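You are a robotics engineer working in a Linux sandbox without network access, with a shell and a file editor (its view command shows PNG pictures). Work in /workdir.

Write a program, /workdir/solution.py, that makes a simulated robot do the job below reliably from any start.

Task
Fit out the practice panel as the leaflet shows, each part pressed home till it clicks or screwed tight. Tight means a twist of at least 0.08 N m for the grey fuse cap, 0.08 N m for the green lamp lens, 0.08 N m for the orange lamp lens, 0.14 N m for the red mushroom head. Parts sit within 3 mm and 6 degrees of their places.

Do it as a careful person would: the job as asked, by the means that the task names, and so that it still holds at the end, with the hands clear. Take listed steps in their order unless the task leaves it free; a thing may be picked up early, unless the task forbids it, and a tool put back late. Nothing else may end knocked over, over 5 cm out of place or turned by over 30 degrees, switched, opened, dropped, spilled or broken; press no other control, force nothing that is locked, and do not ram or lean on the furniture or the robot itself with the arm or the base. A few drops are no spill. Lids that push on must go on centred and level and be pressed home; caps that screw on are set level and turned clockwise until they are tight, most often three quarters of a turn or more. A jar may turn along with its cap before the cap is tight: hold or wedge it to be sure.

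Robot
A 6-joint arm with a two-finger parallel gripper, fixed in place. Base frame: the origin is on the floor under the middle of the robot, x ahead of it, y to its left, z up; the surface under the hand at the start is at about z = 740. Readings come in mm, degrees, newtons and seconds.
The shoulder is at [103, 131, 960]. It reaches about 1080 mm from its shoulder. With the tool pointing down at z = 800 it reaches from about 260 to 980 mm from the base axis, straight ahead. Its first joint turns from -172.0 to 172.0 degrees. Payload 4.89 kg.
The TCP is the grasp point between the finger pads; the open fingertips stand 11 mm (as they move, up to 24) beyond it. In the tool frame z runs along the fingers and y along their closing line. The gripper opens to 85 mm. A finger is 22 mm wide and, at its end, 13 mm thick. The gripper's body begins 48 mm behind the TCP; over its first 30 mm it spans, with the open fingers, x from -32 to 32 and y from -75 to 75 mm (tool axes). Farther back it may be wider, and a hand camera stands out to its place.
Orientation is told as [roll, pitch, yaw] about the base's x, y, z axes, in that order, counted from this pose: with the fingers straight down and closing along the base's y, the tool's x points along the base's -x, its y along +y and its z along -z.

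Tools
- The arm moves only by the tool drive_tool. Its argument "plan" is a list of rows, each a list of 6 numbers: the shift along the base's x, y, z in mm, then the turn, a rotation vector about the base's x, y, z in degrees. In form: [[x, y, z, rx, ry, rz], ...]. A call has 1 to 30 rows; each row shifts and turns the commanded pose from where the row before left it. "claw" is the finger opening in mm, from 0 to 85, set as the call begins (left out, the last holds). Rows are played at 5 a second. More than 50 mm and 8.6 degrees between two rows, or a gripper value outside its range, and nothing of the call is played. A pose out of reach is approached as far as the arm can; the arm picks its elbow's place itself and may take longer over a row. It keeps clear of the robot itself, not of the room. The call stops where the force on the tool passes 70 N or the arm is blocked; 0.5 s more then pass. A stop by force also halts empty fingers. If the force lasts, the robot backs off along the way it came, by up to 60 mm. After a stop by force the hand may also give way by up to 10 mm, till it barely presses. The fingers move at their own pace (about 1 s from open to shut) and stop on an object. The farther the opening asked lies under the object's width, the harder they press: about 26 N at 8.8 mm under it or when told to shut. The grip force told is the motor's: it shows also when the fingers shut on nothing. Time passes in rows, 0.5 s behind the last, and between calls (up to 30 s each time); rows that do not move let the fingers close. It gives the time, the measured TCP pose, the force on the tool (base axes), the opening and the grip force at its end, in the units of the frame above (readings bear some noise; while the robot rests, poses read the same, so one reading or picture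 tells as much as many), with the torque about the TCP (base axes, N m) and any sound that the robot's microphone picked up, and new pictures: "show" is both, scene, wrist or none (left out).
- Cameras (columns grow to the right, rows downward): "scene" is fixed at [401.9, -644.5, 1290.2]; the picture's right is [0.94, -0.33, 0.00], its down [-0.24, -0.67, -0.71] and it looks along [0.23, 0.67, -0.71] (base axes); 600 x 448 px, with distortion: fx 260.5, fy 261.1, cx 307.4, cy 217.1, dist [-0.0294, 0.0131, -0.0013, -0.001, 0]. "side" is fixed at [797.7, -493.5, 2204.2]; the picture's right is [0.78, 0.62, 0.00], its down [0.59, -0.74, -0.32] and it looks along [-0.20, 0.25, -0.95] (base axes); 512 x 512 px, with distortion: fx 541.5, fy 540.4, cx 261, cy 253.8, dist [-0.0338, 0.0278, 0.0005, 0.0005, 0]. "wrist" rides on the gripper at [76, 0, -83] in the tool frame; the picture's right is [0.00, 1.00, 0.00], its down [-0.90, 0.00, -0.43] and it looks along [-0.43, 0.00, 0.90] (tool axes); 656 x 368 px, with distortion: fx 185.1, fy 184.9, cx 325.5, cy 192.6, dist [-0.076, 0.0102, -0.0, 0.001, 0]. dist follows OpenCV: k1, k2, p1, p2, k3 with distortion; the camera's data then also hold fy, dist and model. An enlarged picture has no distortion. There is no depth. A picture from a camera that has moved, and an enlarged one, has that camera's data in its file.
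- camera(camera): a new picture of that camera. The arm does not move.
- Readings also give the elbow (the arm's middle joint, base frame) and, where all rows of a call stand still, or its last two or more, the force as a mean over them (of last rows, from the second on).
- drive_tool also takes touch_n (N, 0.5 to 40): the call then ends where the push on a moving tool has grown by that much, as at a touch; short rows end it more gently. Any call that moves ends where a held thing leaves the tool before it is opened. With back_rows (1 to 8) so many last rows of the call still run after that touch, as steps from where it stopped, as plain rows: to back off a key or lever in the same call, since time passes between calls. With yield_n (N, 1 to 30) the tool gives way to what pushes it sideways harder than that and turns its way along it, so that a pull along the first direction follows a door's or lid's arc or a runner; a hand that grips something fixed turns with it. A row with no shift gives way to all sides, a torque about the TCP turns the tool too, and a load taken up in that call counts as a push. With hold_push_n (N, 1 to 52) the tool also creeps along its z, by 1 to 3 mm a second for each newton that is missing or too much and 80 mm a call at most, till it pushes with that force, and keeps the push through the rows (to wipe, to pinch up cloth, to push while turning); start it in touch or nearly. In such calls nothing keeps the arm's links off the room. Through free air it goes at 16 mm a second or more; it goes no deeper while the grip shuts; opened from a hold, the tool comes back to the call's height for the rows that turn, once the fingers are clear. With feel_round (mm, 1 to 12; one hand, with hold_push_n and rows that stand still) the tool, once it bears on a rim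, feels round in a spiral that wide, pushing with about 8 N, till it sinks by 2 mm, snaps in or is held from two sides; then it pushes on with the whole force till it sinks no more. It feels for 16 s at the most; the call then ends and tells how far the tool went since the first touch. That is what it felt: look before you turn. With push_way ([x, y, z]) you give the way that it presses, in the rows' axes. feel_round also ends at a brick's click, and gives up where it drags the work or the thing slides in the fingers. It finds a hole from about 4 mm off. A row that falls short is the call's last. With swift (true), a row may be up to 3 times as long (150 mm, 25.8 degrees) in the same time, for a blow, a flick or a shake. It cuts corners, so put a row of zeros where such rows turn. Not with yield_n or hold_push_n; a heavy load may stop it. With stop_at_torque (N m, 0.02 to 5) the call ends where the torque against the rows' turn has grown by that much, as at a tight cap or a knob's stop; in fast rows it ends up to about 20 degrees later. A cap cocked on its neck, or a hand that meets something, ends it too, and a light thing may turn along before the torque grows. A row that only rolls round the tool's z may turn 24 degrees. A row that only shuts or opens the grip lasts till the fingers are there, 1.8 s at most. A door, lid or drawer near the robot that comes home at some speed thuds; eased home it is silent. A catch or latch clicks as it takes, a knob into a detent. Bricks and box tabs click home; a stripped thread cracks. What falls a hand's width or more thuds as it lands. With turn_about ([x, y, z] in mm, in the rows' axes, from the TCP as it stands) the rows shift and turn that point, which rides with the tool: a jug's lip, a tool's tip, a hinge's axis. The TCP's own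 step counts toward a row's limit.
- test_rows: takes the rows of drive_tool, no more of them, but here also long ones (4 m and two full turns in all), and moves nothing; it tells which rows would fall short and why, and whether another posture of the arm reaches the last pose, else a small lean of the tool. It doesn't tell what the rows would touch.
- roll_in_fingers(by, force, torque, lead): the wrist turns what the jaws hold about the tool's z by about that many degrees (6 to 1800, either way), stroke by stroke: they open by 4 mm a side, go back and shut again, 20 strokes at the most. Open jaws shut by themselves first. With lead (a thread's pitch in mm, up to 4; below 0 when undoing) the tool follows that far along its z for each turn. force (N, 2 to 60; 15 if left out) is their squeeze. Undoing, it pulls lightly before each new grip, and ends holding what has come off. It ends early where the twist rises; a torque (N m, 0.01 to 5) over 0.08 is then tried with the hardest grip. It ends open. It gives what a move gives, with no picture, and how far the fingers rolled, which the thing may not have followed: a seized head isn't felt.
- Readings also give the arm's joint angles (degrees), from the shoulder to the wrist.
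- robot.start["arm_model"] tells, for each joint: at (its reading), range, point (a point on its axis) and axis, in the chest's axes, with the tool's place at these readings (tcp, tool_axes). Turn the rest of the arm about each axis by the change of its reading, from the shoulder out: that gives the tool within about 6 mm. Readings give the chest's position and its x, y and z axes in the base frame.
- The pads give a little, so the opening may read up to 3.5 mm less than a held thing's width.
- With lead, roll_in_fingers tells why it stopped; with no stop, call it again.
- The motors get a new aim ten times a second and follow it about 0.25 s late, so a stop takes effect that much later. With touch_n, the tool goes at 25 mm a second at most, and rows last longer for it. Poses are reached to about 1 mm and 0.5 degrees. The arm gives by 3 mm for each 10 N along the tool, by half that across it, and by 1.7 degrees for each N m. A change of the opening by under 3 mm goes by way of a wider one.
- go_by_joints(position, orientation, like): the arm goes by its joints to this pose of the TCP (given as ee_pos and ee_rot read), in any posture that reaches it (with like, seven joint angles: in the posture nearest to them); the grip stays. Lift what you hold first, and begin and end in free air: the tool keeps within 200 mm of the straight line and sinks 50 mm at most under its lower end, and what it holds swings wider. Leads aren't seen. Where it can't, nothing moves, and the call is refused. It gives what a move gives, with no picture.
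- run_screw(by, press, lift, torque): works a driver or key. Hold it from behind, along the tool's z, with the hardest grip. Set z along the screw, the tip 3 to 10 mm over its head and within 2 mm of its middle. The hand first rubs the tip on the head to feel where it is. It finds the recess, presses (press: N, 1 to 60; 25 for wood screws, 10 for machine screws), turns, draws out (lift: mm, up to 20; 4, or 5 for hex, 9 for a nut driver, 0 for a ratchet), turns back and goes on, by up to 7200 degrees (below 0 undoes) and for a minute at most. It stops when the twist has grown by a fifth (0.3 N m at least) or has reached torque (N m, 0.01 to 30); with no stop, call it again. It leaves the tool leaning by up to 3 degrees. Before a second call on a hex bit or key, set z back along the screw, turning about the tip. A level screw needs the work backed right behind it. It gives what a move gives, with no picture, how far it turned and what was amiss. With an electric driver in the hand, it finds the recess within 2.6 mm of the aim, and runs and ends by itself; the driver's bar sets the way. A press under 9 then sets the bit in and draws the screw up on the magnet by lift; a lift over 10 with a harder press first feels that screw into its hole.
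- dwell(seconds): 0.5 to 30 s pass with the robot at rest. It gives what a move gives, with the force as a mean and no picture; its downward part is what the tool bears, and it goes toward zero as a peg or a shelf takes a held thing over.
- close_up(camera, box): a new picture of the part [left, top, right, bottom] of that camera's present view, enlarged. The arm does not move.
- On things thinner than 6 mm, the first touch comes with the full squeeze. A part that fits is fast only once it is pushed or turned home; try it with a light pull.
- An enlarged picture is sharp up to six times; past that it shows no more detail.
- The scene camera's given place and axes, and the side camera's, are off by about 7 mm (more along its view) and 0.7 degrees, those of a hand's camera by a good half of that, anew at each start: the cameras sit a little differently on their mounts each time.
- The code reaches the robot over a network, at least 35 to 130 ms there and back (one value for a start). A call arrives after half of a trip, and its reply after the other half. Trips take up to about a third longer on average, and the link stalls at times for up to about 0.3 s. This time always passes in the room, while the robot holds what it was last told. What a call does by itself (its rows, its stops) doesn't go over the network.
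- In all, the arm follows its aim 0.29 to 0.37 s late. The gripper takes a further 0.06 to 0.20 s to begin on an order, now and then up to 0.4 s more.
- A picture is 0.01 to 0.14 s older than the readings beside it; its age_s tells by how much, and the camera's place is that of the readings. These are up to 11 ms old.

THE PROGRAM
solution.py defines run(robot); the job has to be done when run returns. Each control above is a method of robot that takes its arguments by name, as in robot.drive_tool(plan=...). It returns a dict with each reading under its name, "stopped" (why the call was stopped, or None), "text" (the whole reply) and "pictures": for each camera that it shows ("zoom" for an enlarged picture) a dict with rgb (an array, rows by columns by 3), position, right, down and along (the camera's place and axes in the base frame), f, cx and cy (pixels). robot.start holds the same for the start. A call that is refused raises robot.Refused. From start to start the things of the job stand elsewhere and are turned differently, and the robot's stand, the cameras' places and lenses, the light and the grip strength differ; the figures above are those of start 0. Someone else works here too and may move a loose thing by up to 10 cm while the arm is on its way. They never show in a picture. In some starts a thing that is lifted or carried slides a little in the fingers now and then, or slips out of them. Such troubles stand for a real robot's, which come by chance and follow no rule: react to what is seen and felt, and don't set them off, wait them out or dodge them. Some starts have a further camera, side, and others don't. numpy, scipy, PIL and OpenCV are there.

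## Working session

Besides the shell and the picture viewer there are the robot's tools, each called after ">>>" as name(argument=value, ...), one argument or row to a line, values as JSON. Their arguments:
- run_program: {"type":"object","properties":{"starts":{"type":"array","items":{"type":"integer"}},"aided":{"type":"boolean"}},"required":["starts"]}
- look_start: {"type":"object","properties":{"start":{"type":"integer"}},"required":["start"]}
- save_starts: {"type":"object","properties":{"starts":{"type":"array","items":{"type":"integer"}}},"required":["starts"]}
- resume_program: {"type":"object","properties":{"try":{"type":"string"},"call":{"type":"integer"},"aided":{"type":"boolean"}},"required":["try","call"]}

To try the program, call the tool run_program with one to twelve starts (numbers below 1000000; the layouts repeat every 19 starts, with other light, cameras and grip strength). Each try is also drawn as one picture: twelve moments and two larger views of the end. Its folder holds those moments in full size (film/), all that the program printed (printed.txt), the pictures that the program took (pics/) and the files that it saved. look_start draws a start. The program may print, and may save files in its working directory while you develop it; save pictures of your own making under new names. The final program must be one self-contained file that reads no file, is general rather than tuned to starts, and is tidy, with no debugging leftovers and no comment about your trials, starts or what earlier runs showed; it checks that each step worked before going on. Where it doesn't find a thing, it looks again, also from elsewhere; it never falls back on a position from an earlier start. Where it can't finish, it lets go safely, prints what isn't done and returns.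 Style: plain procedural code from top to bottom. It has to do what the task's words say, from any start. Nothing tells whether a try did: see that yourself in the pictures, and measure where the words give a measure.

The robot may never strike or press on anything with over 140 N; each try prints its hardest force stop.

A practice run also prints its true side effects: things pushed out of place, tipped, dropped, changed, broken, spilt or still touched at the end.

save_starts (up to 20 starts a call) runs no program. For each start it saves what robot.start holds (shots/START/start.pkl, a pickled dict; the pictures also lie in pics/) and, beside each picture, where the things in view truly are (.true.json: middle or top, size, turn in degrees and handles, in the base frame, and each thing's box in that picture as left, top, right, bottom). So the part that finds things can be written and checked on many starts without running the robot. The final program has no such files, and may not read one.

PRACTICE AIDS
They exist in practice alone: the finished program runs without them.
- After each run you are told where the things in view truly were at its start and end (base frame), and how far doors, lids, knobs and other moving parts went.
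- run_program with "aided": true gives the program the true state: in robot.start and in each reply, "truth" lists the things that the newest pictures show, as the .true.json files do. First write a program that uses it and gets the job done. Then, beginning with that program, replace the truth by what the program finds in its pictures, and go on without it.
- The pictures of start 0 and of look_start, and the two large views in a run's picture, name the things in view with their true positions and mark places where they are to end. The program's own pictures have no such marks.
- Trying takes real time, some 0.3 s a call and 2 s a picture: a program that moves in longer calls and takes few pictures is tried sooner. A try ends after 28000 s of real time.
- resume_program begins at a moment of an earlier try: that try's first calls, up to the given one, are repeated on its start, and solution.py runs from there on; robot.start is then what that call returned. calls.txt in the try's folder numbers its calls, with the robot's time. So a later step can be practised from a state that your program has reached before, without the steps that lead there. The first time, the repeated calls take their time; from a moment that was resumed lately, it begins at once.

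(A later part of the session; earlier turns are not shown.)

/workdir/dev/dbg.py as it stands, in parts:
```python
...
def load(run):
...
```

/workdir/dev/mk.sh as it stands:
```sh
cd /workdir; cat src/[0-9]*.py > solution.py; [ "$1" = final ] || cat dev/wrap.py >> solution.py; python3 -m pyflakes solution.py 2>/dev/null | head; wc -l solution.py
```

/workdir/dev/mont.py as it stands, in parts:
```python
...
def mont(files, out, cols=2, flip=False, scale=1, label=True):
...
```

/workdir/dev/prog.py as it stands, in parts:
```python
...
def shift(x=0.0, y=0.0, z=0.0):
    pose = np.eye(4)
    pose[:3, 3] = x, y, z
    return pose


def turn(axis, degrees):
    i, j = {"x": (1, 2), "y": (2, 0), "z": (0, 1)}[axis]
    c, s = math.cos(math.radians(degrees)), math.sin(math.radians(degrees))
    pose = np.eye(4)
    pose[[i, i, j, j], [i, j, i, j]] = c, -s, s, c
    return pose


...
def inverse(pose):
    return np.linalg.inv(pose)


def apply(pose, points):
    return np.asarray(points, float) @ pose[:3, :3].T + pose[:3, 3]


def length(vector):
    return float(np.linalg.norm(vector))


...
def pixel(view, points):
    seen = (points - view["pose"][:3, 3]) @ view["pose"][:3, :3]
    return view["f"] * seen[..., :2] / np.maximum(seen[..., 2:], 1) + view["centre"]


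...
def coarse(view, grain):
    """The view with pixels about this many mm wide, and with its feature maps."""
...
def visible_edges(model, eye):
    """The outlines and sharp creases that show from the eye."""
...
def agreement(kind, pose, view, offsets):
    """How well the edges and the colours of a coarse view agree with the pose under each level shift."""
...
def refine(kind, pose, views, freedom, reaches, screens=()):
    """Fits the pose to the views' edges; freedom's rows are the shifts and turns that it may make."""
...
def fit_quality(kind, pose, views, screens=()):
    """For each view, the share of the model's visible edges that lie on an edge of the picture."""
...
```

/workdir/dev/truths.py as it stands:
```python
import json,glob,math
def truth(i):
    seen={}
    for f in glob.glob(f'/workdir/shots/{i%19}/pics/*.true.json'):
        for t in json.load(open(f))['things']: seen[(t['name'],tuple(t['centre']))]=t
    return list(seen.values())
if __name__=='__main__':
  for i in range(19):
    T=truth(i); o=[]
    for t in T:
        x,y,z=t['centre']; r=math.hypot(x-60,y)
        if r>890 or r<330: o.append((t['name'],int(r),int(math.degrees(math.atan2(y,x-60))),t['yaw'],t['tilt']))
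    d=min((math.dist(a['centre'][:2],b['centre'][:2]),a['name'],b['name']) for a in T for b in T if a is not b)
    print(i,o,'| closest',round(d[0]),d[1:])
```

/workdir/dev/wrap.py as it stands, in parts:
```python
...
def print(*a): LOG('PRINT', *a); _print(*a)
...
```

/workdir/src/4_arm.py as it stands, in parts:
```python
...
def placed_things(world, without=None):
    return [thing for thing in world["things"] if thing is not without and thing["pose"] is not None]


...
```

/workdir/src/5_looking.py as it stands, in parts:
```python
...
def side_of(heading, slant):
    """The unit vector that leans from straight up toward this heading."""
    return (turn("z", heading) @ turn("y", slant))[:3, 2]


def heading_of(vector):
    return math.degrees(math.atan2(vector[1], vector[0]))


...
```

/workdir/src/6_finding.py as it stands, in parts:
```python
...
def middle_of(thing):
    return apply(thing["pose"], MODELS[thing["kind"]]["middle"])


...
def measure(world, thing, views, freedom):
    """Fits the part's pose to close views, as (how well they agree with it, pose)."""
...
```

>>> resume_program(
  try="016_start6",
  call=220,
)

```text
start 6: the program ran to its end; ended at 487 s after 10 calls; force stops 0; side effects: cp relay1 is still touched; picture: runs/018_start6/film.png
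truly, at the start (base frame, mm): white fuse middle [585.0, -194.0, 765.0], turned -69.0 degrees; white fuse middle [415.0, -137.0, 759.0], turned 165.0 degrees; black power module middle [371.0, 237.0, 769.0], turned 36.0 degrees; white processor module middle [481.0, 638.0, 769.0], turned -143.0 degrees; blue input module middle [627.0, 404.0, 772.0], turned 83.0 degrees; red output module middle [441.0, 527.0, 772.0], turned 51.0 degrees; green terminal block middle [760.0, -114.0, 752.0], turned -133.0 degrees; orange terminal block middle [496.0, -336.0, 752.0], turned -151.0 degrees; clear relay middle [666.0, 32.0, 760.0], turned 36.0 degrees; clear relay middle [717.0, 59.0, 760.0], turned 64.0 degrees; clear relay middle [667.0, -30.0, 760.0], turned 76.0 degrees; grey fuse cap middle [424.0, -407.0, 754.0], turned -66.0 degrees; grey fuse cap middle [602.0, -404.0, 754.0], turned 31.0 degrees; green lamp lens middle [460.0, -200.0, 751.0], turned 4.0 degrees; orange lamp lens middle [383.0, -242.0, 751.0], turned -60.0 degrees; red mushroom head middle [741.0, -330.0, 754.0], turned 20.0 degrees
truly, at the end (base frame, mm): white fuse middle [585.0, -194.0, 765.0], turned -69.0 degrees; white fuse middle [415.0, -137.0, 759.0], turned 165.0 degrees; black power module middle [528.0, 295.0, 799.0], turned -90.0 degrees; white processor module middle [528.0, 245.0, 799.0], turned -90.0 degrees; blue input module middle [528.0, 195.0, 802.0], turned -90.0 degrees; red output module middle [528.0, 145.0, 802.0], turned -90.0 degrees; green terminal block middle [520.0, 195.0, 838.0], turned -90.0 degrees; orange terminal block middle [520.0, 145.0, 838.0], turned -90.0 degrees; clear relay middle [534.0, 80.0, 806.0], turned -90.0 degrees; clear relay middle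 [533.0, -20.0, 818.0], turned -89.0 degrees; clear relay middle [533.0, 30.0, 806.0], turned 90.0 degrees; grey fuse cap middle [424.0, -407.0, 754.0], turned -66.0 degrees; grey fuse cap middle [602.0, -404.0, 754.0], turned 31.0 degrees; green lamp lens middle [460.0, -200.0, 751.0], turned 4.0 degrees; orange lamp lens middle [383.0, -242.0, 751.0], turned -60.0 degrees; red mushroom head middle [741.0, -330.0, 754.0], turned 20.0 degrees
[533.6, -17.8, 833.5] [-0.1, -0.3, 22.0]
{'hold_push_n': 25, 'feel_round': 2.5} [533.2, -21.9, 828.3] [2.7, -0.3, -5.7] 28.2 snap stopped in row 11: it sank and bears again, or is held from two sides; the commanded pose is now the measured one
t: 473.2
ee_pos: [533.2, -21.9, 828.3]
ee_rot: [0.0, 1.8, -88.9]
force: [2.7, -0.3, -5.7]
mean force: [0.88, -0.8, 9.37]
ft_torque: [-0.11, -0.08, -0.02]
gripper_width: 28.2
finger_force: 32.3
joint angles: [-20.0, 14.1, 0.0, 126.1, 139.6, 88.3, 68.9]
elbow: [159.0, -31.7, 1371.0]
joints allow a turn about the tool's z of: [100.0, -240.0]
the tool went since the first touch: [-0.7, -3.9, -5.4]
chest position: [0.2, -0.1, 960.0]
chest axes: [[1.0, 0.0, -0.0001], [0.0, 1.0, 0.0], [0.0001, 0.0, 1.0 ... .0]
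chest axes: [[1.0, 0.0, -0.0001], [0.0, 1.0, 0.0], [0.0001, 0.0, 1.0]]
heard: snap
stopped in row 11: it sank and bears again, or is held from two sides; the commanded pose is now the measured one
{} [533.2, -21.9, 828.3] [0.0, 0.1, -9.8] 28.2 None None
{} [533.2, -21.9, 828.6] [0.6, -0.1, -11.9] 28.2 None None
{} [533.0, -21.8, 829.8] [0.7, -0.2, -12.1] 28.2 None None
{} [533.1, -21.7, 835.0] [-0.1, -0.2, 0.4] 28.2 pop None
{} [533.0, -21.7, 834.9] [0.0, -0.5, 0.1] 28.2 None None
{} [532.9, -21.8, 836.2] [0.1, 0.1, 0.1] 28.2 None None
{} [533.1, -21.8, 837.0] [0.8, 0.5, 0.8] 28.2 None None
{} [532.8, -21.9, 838.1] [0.0, -0.5, -0.9] 28.2 None None
{} [533.1, -21.9, 838.8] [0.7, 0.2, -0.6] 28.2 None None
```

```bash
cd /workdir; sh dev/mk.sh >/dev/null; cat dev/ld.py dev/mont.py; python3 - <<'E'
import sys; sys.path.insert(0,'dev')
from dbg import *
ims=[]
for run,ns in (('016_start4',(54,58,55,56)),('016_start13',(45,49)),('016_start10',(96,97,40))):
    D=load(run)
    for n in ns:
        im=D['views'][n]['rgb'][...,::-1].copy(); cv2.putText(im,f'{run} {n}',(3,14),0,.5,(0,255,255),1); ims.append(im)
mont(ims,'/tmp/a.png',3)
E
```

```text
import glob,sys,time,pickle
sys.path.insert(0,'/workdir/dev')
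src=''.join(open(f).read() for f in sorted(glob.glob('/workdir/src/[0-9]*.py')))
open('/workdir/dev/prog.py','w').write(src+'\nDBG={}\ndef LOG(*a): pass\n')
from prog import *
import sys, cv2, numpy as np, glob
def mont(files, out, cols=2, flip=False, scale=1, label=True):
    ims=[cv2.imread(f) if isinstance(f,str) else f for f in files]
    h=max(i.shape[0] for i in ims); w=max(i.shape[1] for i in ims)
    rows=(len(ims)+cols-1)//cols
    o=np.zeros((rows*h,cols*w,3),np.uint8)
    for j,im in enumerate(ims):
        if flip: im=im[::-1,::-1].copy()
        if label and isinstance(files[j],str): cv2.putText(im,files[j].split('/')[-1][:-4],(3,14),0,.45,(0,255,255),1)
        o[j//cols*h:j//cols*h+im.shape[0],j%cols*w:j%cols*w+im.shape[1]]=im
    if scale!=1: o=cv2.resize(o,None,fx=scale,fy=scale,interpolation=cv2.INTER_AREA if scale<1 else cv2.INTER_CUBIC)
    cv2.imwrite(out,o)
if __name__=='__main__':
    out,cols,flip,scale=sys.argv[1:5]
    mont(sys.argv[5:],out,int(cols),flip=='1',float(scale))
```

View /tmp/a.png

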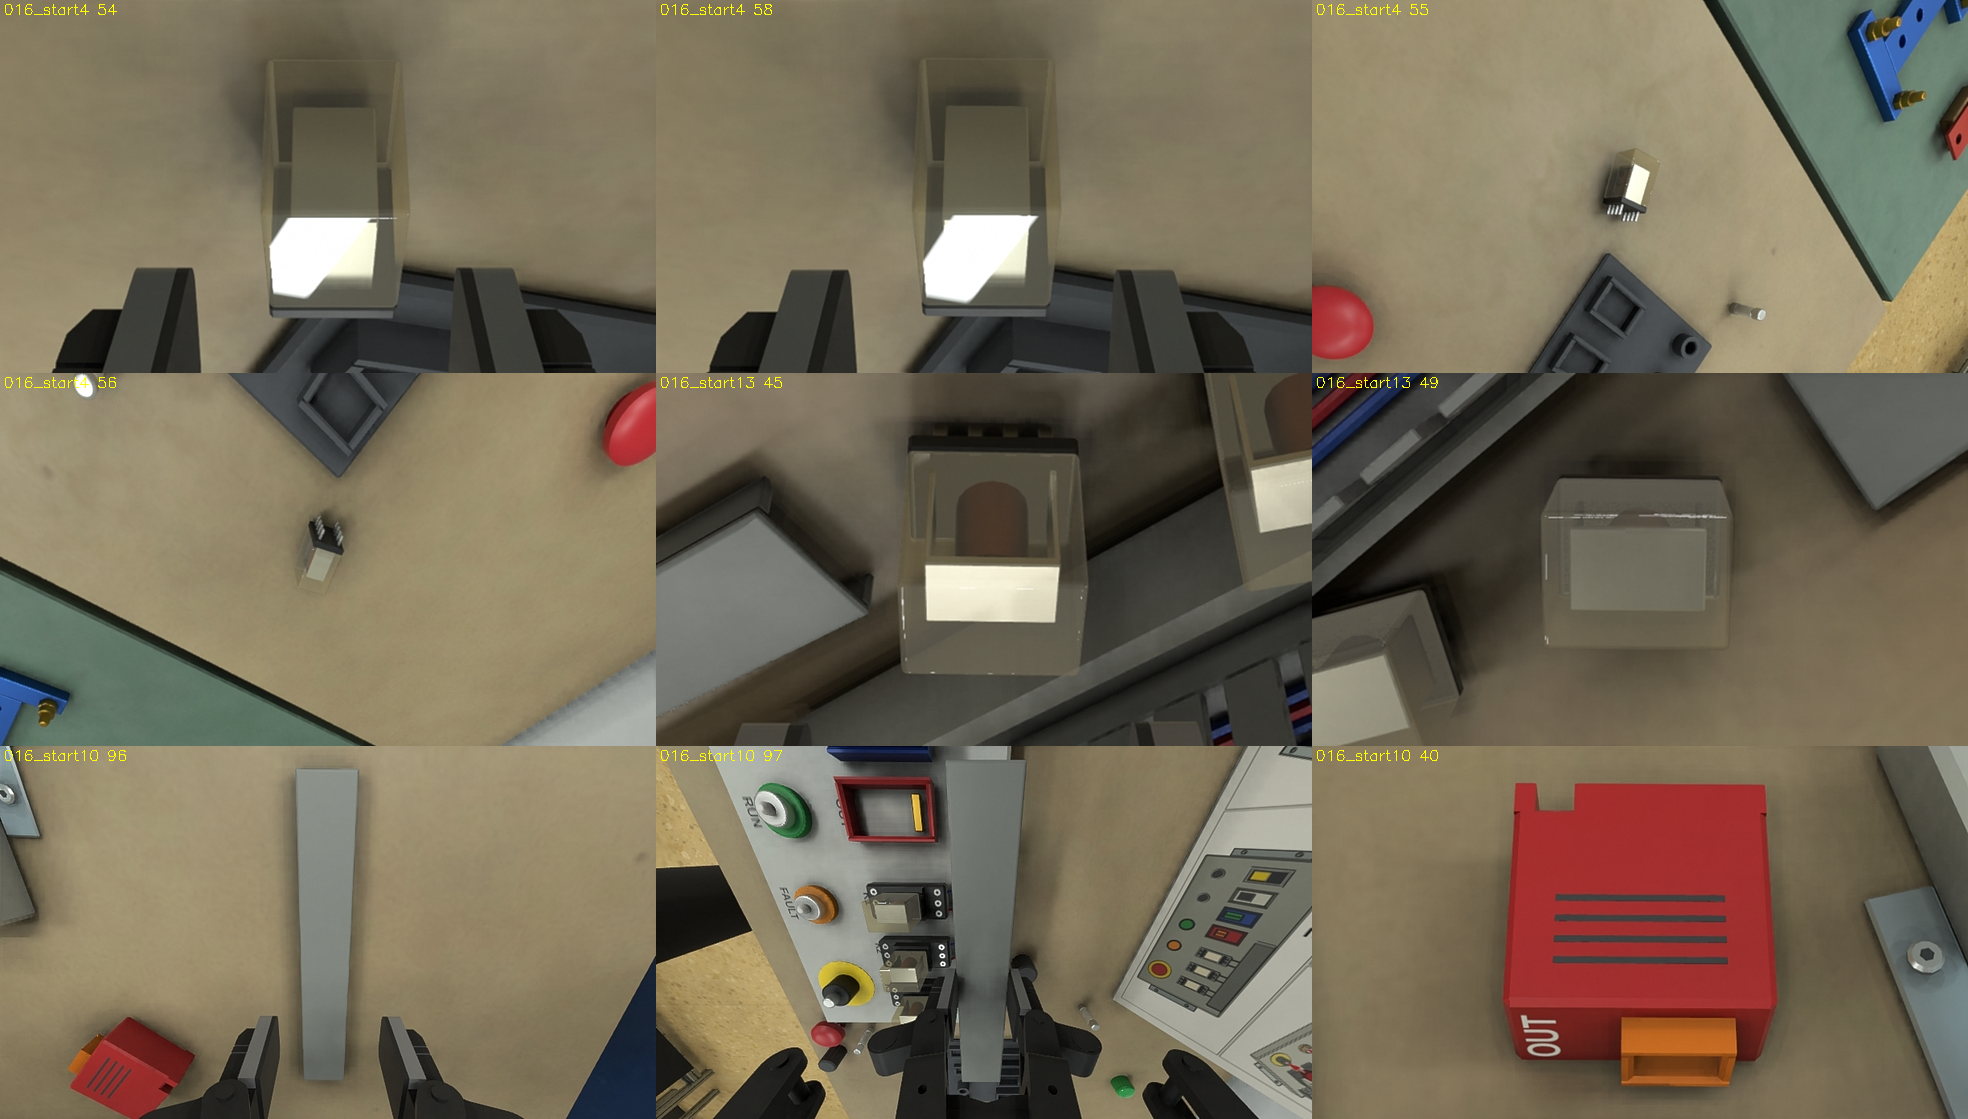

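```bash
cd /workdir; cat > dev/t11.py <<'E'
from dbg import *
import re
D=load('016_start10'); w=D['world']; v=D['views'][96]
k='duct cover'
yaw=heading_of(v['hand'][:3,1])
P=shift(690.5,512.6,740.39)@turn('z',yaw)
for d in range(-12,13,2):
    th={'kind':k,'pose':P@shift(0,d)}
    w['things']=w['things'][:1]
    q,p=measure(w,th,[v],LEVEL)
    print(d,round(q,2),(inverse(P)@p)[:3,3], fit_quality(k,p,[coarse(v,.22)]))
im=cv2.resize(v['rgb'][...,::-1],None,fx=2,fy=2,interpolation=cv2.INTER_CUBIC)
E=visible_edges(MODELS[k],apply(inverse(P),v['pose'][:3,3]))
for u in pixel(v,apply(P,E[:,:3])): cv2.circle(im,tuple(np.int32((2*u+.5).round()).tolist()),1,(255,0,255),-1)
cv2.imwrite('/tmp/a.png',im[:,450:850]); print(v['grain'],v['pose'][:3,3])
E
python3 dev/t11.py; grep -n "1113s\|1107s" runs/016_start10/log.txt | cut -c1-200; sed -n 489,497p runs/016_start10/calls.txt
```

```text
-12 0.71 [ -0.02 -12.91   0.  ] [0.7365621488574196]
-10 0.73 [-0.01 -9.65  0.  ] [0.7511242301759944]
-8 0.73 [-0.01 -9.46  0.  ] [0.751953098644096]
-6 0.73 [-0.01 -9.35  0.  ] [0.7521439516623942]
-4 0.77 [ 0. -0.  0.] [0.8037568397217547]
-2 0.77 [0.   0.02 0.  ] [0.8037618533052804]
0 0.77 [ 0. -0.  0.] [0.8038748532004565]
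2 0.77 [ 0. -0.  0.] [0.8038034510869637]
4 0.89 [0.02 5.74 0.  ] [0.8841579246386279]
6 0.89 [0.02 5.74 0.  ] [0.8825458179338307]
8 0.89 [0.02 5.71 0.  ] [0.882941596270092]
10 0.89 [0.02 5.75 0.  ] [0.882938096697569]
12 0.77 [ 0.04 11.82  0.  ] [0.7618782028471665]
0.6505284408398273 [613.39 511.02 924.1 ]
193:1107s c491 p102 seated 101 0.83 [0.59 -0.04 4.16]
194:1107s c491 p102 PRINT duct cover: it isn't home
195:1113s c495 p103 PRINT duct cover: the hand fell short of its goal
489 1105.4 s drive_tool
490 1106.9 s drive_tool
491 1107.0 s close_up
492 1108.8 s drive_tool
493 1110.8 s drive_tool
494 1111.0 s close_up
495 1113.4 s drive_tool
496 1114.9 s drive_tool
497 1117.3 s drive_tool
```

View /tmp/a.png

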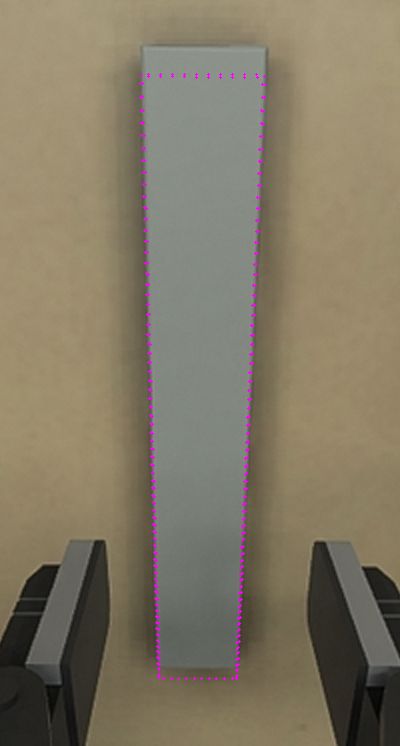

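```bash
cd /workdir; cat > dev/t12.py <<'E'
from dbg import *
import re
rng=np.random.default_rng(0)
for run in sys.argv[1:]:
    D=load(run); w=D['world']; out=[]
    first=[t for t in D['first'] if t['kind'] in PARTS and t['kind']!='tray' and t['pose'] is not None]
    seen=set()
    for line in open(f'runs/{run}/log.txt'):
        m=re.match(r'\d+s c\d+ p(\d+) (grasp|shift) ([a-z ]+) \[([-\d. ]+)\]',line)
        if not m: continue
        n=int(m[1]); k=m[3]; p=np.array(m[4].split(),float)
        if n>=len(D['views']): continue
        c=[t for t in first if t['kind']==k and length((middle_of(t)-p)[:2])<5 and id(t) not in seen]
        if not c: continue
        t=c[0]; seen.add(id(t)); v=D['views'][n]; w['things']=[x for x in D['first'] if x['pose'] is not None]
        q,pose=measure(w,t,[v],LEVEL); e=fit_quality(k,pose,[coarse(v,.45)],placed_things(w,t))[0]
        negs=[]
        for j in range(3):
            a=rng.uniform(0,360); r=rng.uniform(12,35); t2=dict(t,pose=shift(*r*side_of(a,90))@t['pose'])
            w['things']=[x for x in D['first'] if x['pose'] is not None and x is not t]
            try: q2,p2=measure(w,t2,[v],LEVEL); negs.append((q2,fit_quality(k,p2,[coarse(v,.45)],placed_things(w))[0]))
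            except Exception as ex: pass
        out.append(f"{k[:5]} {q:.2f}/{e:.2f} n {max(a for a,b in negs):.2f}/{max(b for a,b in negs):.2f}")
    print(run,' | '.join(out))
E
python3 dev/t12.py 016_start4 016_start13 016_start6 016_start7; python3 - <<'E'
import sys; sys.path.insert(0,'/workdir/dev')
from truths import truth
import pickle,numpy as np,glob,json
print({t['name'] for i in range(19) for t in truth(i)})
E
grep -h " cal " runs/01[46]*/log.txt | cut -c1-120
```

```text
016_start4 power 0.03/0.03 n 0.09/0.09 | proce 0.80/0.79 n 0.19/0.17 | input 0.75/0.73 n 0.24/0.30 | outpu 0.76/0.74 n 0.23/0.23 | green 0.83/0.83 n 0.12/0.14 | orang 0.81/0.78 n 0.15/0.17 | relay 0.70/0.59 n 0.12/0.12 | relay 0.73/0.71 n 0.10/0.14 | relay 0.43/0.62 n 0.21/0.32 | duct  0.87/0.88 n 0.72/0.75 | fuse 0.69/0.73 n 0.21/0.17 | fuse 0.67/0.69 n 0.27/0.25 | fuse  0.80/0.77 n 0.08/0.15 | fuse  0.80/0.79 n 0.09/0.08 | mushr 0.90/0.97 n 0.10/0.14 | orang 0.76/0.86 n 0.03/0.06 | green 0.71/0.80 n 0.24/0.36
016_start13 power 0.68/0.69 n 0.16/0.20 | proce 0.75/0.67 n 0.28/0.23 | input 0.74/0.70 n 0.24/0.34 | outpu 0.76/0.75 n 0.16/0.33 | green 0.84/0.84 n 0.14/0.17 | orang 0.78/0.76 n 0.04/0.16 | relay 0.36/0.67 n 0.33/0.32 | relay 0.64/0.76 n 0.04/0.28 | relay 0.64/0.50 n 0.19/0.25 | duct  0.87/0.86 n 0.18/0.20 | fuse 0.69/0.69 n 0.25/0.41 | fuse 0.63/0.67 n 0.19/0.21 | fuse  0.82/0.87 n 0.21/0.19 | fuse  0.81/0.84 n 0.20/0.17 | mushr 0.90/0.96 n 0.09/0.07 | orang 0.77/0.83 n 0.18/0.18 | green 0.79/0.81 n 0.14/0.14
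016_start6 power 0.60/0.69 n 0.18/0.23 | proce 0.74/0.65 n 0.18/0.32 | input 0.75/0.75 n 0.20/0.18 | outpu 0.75/0.72 n 0.23/0.35 | green 0.81/0.80 n 0.13/0.16 | orang 0.80/0.78 n 0.08/0.13 | relay 0.72/0.64 n 0.19/0.27 | relay 0.60/0.70 n 0.24/0.29 | relay 0.78/0.72 n 0.15/0.22 | duct  0.86/0.85 n 0.74/0.76 | fuse 0.65/0.67 n 0.26/0.27 | fuse 0.71/0.78 n 0.42/0.30 | fuse  0.77/0.79 n 0.11/0.09 | fuse  0.77/0.75 n 0.11/0.11 | mushr 0.91/0.98 n 0.12/0.09 | orang 0.77/0.85 n 0.11/0.15 | green 0.78/0.81 n 0.11/0.12
016_start7 power 0.69/0.73 n 0.19/0.30 | proce 0.76/0.69 n 0.27/0.23 | input 0.73/0.66 n 0.28/0.22 | outpu 0.78/0.76 n 0.21/0.21 | green 0.84/0.84 n 0.18/0.21 | orang 0.80/0.77 n 0.03/0.15 | relay 0.67/0.69 n 0.29/0.25 | relay 0.80/0.75 n 0.16/0.19 | relay 0.75/0.70 n 0.15/0.13 | duct  0.87/0.87 n 0.14/0.13 | fuse 0.70/0.70 n 0.36/0.41 | fuse 0.72/0.71 n 0.21/0.22 | fuse  0.82/0.82 n 0.14/0.18 | fuse  0.83/0.84 n 0.11/0.08 | mushr 0.90/0.98 n 0.12/0.09 | orang 0.78/0.86 n 0.17/0.14 | green 0.78/0.81 n 0.18/0.14
{'orange terminal block', 'blue input module', 'orange lamp lens', 'grey fuse cap', 'green terminal block', 'black power module', 'white processor module', 'green lamp lens', 'red mushroom head', 'clear relay', 'white fuse', 'red output module'}
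44s c27 p9 cal [0.82 0.75 0.75 0.74 0.67 0.70 0.81] [564.37 -20.06 740.20 0.00 0.00 -0.06] [-1.12 2.18 0.26 -0.02 0.29 -
46s c27 p9 cal [0.79 0.71 0.65 0.69 0.66 0.70 0.74] [713.44 30.73 740.20 0.00 0.00 -0.06] [2.07 2.08 1.56 -0.37 0.22 -0.
45s c27 p9 cal [0.80 0.76 0.70 0.73 0.68 0.69 0.80] [612.19 130.07 740.35 0.00 0.00 0.02] [0.83 2.26 3.90 -0.16 0.32 -0.
51s c30 p10 cal [0.76 0.70 0.67 0.69 0.62 0.66 0.72] [613.66 81.00 740.00 0.00 0.00 -0.05] [-1.06 1.04 -3.67 -0.40 0.06 
43s c27 p9 cal [0.79 0.71 0.70 0.75 0.67 0.73 0.66] [612.36 29.32 739.93 0.00 0.00 -0.00] [2.20 -1.99 9.05 0.41 -0.27 0.
48s c27 p9 cal [0.82 0.74 0.69 0.74 0.66 0.72 0.79] [712.22 -19.16 740.11 0.00 0.00 -0.05] [0.30 2.23 -3.09 -0.14 0.39 -
31s c18 p9 cal [0.80 0.76 0.75 0.73 0.69 0.70 0.78] [563.06 129.83 740.39 0.00 0.00 -0.05] [-3.52 -0.85 1.46 -0.16 0.17 
32s c18 p9 cal [0.82 0.76 0.72 0.69 0.67 0.76 0.81] [513.16 179.86 740.08 0.00 0.00 0.02] [0.83 -0.32 -4.39 0.02 0.11 0.
29s c18 p9 cal [0.77 0.55 0.69 0.75 0.38 0.70 0.62] [612.96 -119.54 740.56 0.00 0.00 -0.10] [1.57 -0.74 -6.52 -0.11 0.49
26s c16 p8 cal [0.80 0.75 0.73 0.64 0.70 0.76] [513.06 29.88 740.18 0.00 0.00 0.01] [1.79 -1.67 -1.86 -0.34 -0.09 0.14]
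28s c16 p8 cal [0.77 0.72 0.69 0.63 0.70 0.70] [513.12 129.80 740.16 0.00 0.00 -0.02] [-2.36 1.37 -0.86 -0.29 -0.05 0.10
30s c18 p9 cal [0.80 0.74 0.70 0.70 0.65 0.69 0.79] [663.04 79.71 740.30 0.00 0.00 -0.02] [-0.48 -0.05 -2.24 0.44 -0.10 
```

```bash
cd /workdir; cat dev/t10.py; cat dev/sub.py; grep -h " grip " runs/016*/log.txt | awk '{print $6,$7,$8,$9}' | awk '$2<$1-0.02' | head -20
```

```text
from t5 import *
def grip_in_view(kind, grip, view, screens=()):
    hand = view["hand"]
    rough, fine = coarse(view, 0.6), coarse(view, 0.3)
    along, across, pivot = np.r_[hand[:3, 2], 0, 0, 0], np.r_[hand[:3, 0], 0, 0, 0], np.r_[0, 0, 0, hand[:3, 1]]
    out=[(fit_quality(kind, hand@grip, [fine], screens)[0], hand@grip)]
    for freedom, sideways, tilts in (([along], (0,), (0,)), ([along, across, pivot], (-6, -3, 0, 3, 6), range(-24, 25, 6))):
        guesses = [hand @ shift(x, 0, z) @ turn("y", tilt) @ grip for x in sideways for z in np.arange(-15, 13, 1.5) for tilt in tilts]
        guesses.sort(key=lambda guess: -agreement(kind, guess, rough, np.zeros((1, 2))).prod())
        poses = [refine(kind, refine(kind, guess, [rough], np.array(freedom), (3,), screens), [fine], np.array(freedom), (3, 2), screens) for guess in guesses[:3]]
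        out.append(max(((fit_quality(kind, p, [fine], screens)[0], p) for p in poses), key=lambda e: e[0]))
    return [(q, inverse(hand)@p) for q,p in out]
if __name__=='__main__':
  D=load(sys.argv[1]); t=time.time()
  for v in [v for v in D['views'] if 'held' in v][1::2]:
    kind,P=v['held']; g=inverse(v['hand'])@P; row=f"{v['n']:3} {kind[:9]:9}"
    for pert in (np.eye(4),shift(z=-4),shift(2,0,-2)@turn('y',8)):
        o=grip_in_view(kind,pert@g,v); d1=difference(g,o[1][1]); d2=difference(g,o[2][1])
        row+=f" | {o[0][0]:.2f} {o[1][0]:.2f} z{d1[2]:4.1f} {o[2][0]:.2f} {d2[0]:4.1f} {d2[2]:4.1f} {d2[4]:3.0f}"
    print(row)
  print(time.time()-t)
def sub(f,*pairs):
    f='/workdir/src/'+f; s=open(f).read()
    for a,b in zip(pairs[::2],pairs[1::2]):
        assert s.count(a)==1,(f,a,s.count(a)); s=s.replace(a,b)
    open(f,'w').write(s)
0.53 0.37 12.16 0.43
0.70 0.52 9.79 0.51
0.69 0.46 11.36 0.57
0.69 0.58 13.06 0.57
0.75 0.55 10.15 0.49
0.71 0.51 10.32 0.49
0.68 0.62 8.99 0.68
0.69 0.55 10.34 0.59
0.65 0.60 8.67 0.57
0.61 0.48 10.37 0.50
0.72 0.47 9.04 0.48
0.71 0.48 12.20 0.45
0.69 0.63 10.21 0.55
0.76 0.58 11.16 0.54
```

```bash
cd /workdir; cat > dev/t13.py <<'E'
from dbg import *
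from collections import defaultdict
res=defaultdict(lambda: np.zeros(5))
t=time.time()
for run in sys.argv[1:]:
  D=load(run); S=[D['world']['panel']]
  for v in [v for v in D['views'] if 'held' in v]:
    kind,P=v['held']; rough,fine=[coarse(v,.6)],[coarse(v,.3)]
    P=refine(kind,P,fine,ANY_WAY[[2]],(3,),S)
    if fit_quality(kind,P,fine,S)[0]<0.5: continue
    G=[shift(z=z+4.4)@P for z in np.arange(-15,15.1,1.5)]
    A=np.array([agreement(kind,g,rough[0],np.zeros((1,2)))[0] for g in G])
    Q=np.array([fit_quality(kind,g,rough,S)[0] for g in G])
    cache={}
    def fit(i):
        if i not in cache:
            p=refine(kind,refine(kind,G[i],rough,ANY_WAY[[2]],(3,),S),fine,ANY_WAY[[2]],(3,2),S); cache[i]=(fit_quality(kind,p,fine,S)[0],(p-P)[2,3])
        return cache[i]
    ok=[abs(max(fit(i) for i in np.argsort(-s)[:3])[1])<1 for s in (A.prod(1),A[:,0],Q)]+[abs(max(fit(i) for i in range(0,len(G),2))[1])<1]
    res[kind]+=ok+[1]
    v['coarse']={}
for k,r in res.items(): print(k,r)
print(time.time()-t)
E
python3 dev/t13.py 016_start4 016_start6 016_start7 016_start12 016_start13
```

```text
power module [5. 5. 5. 5. 5.]
processor module [5. 5. 5. 5. 5.]
input module [5. 5. 5. 5. 5.]
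output module [5. 5. 5. 5. 5.]
green terminal block [4. 4. 4. 4. 4.]
orange terminal block [5. 5. 5. 5. 5.]
relay [16. 16. 16. 17. 17.]
duct cover [10. 10. 10. 10. 10.]
fuse [ 8.  7. 21. 20. 21.]
fuse cap [19. 19. 19. 19. 19.]
mushroom head [10. 10. 10. 10. 10.]
orange lens [11. 11. 11. 11. 11.]
green lens [11. 11. 11. 11. 11.]
89.00528120994568
```

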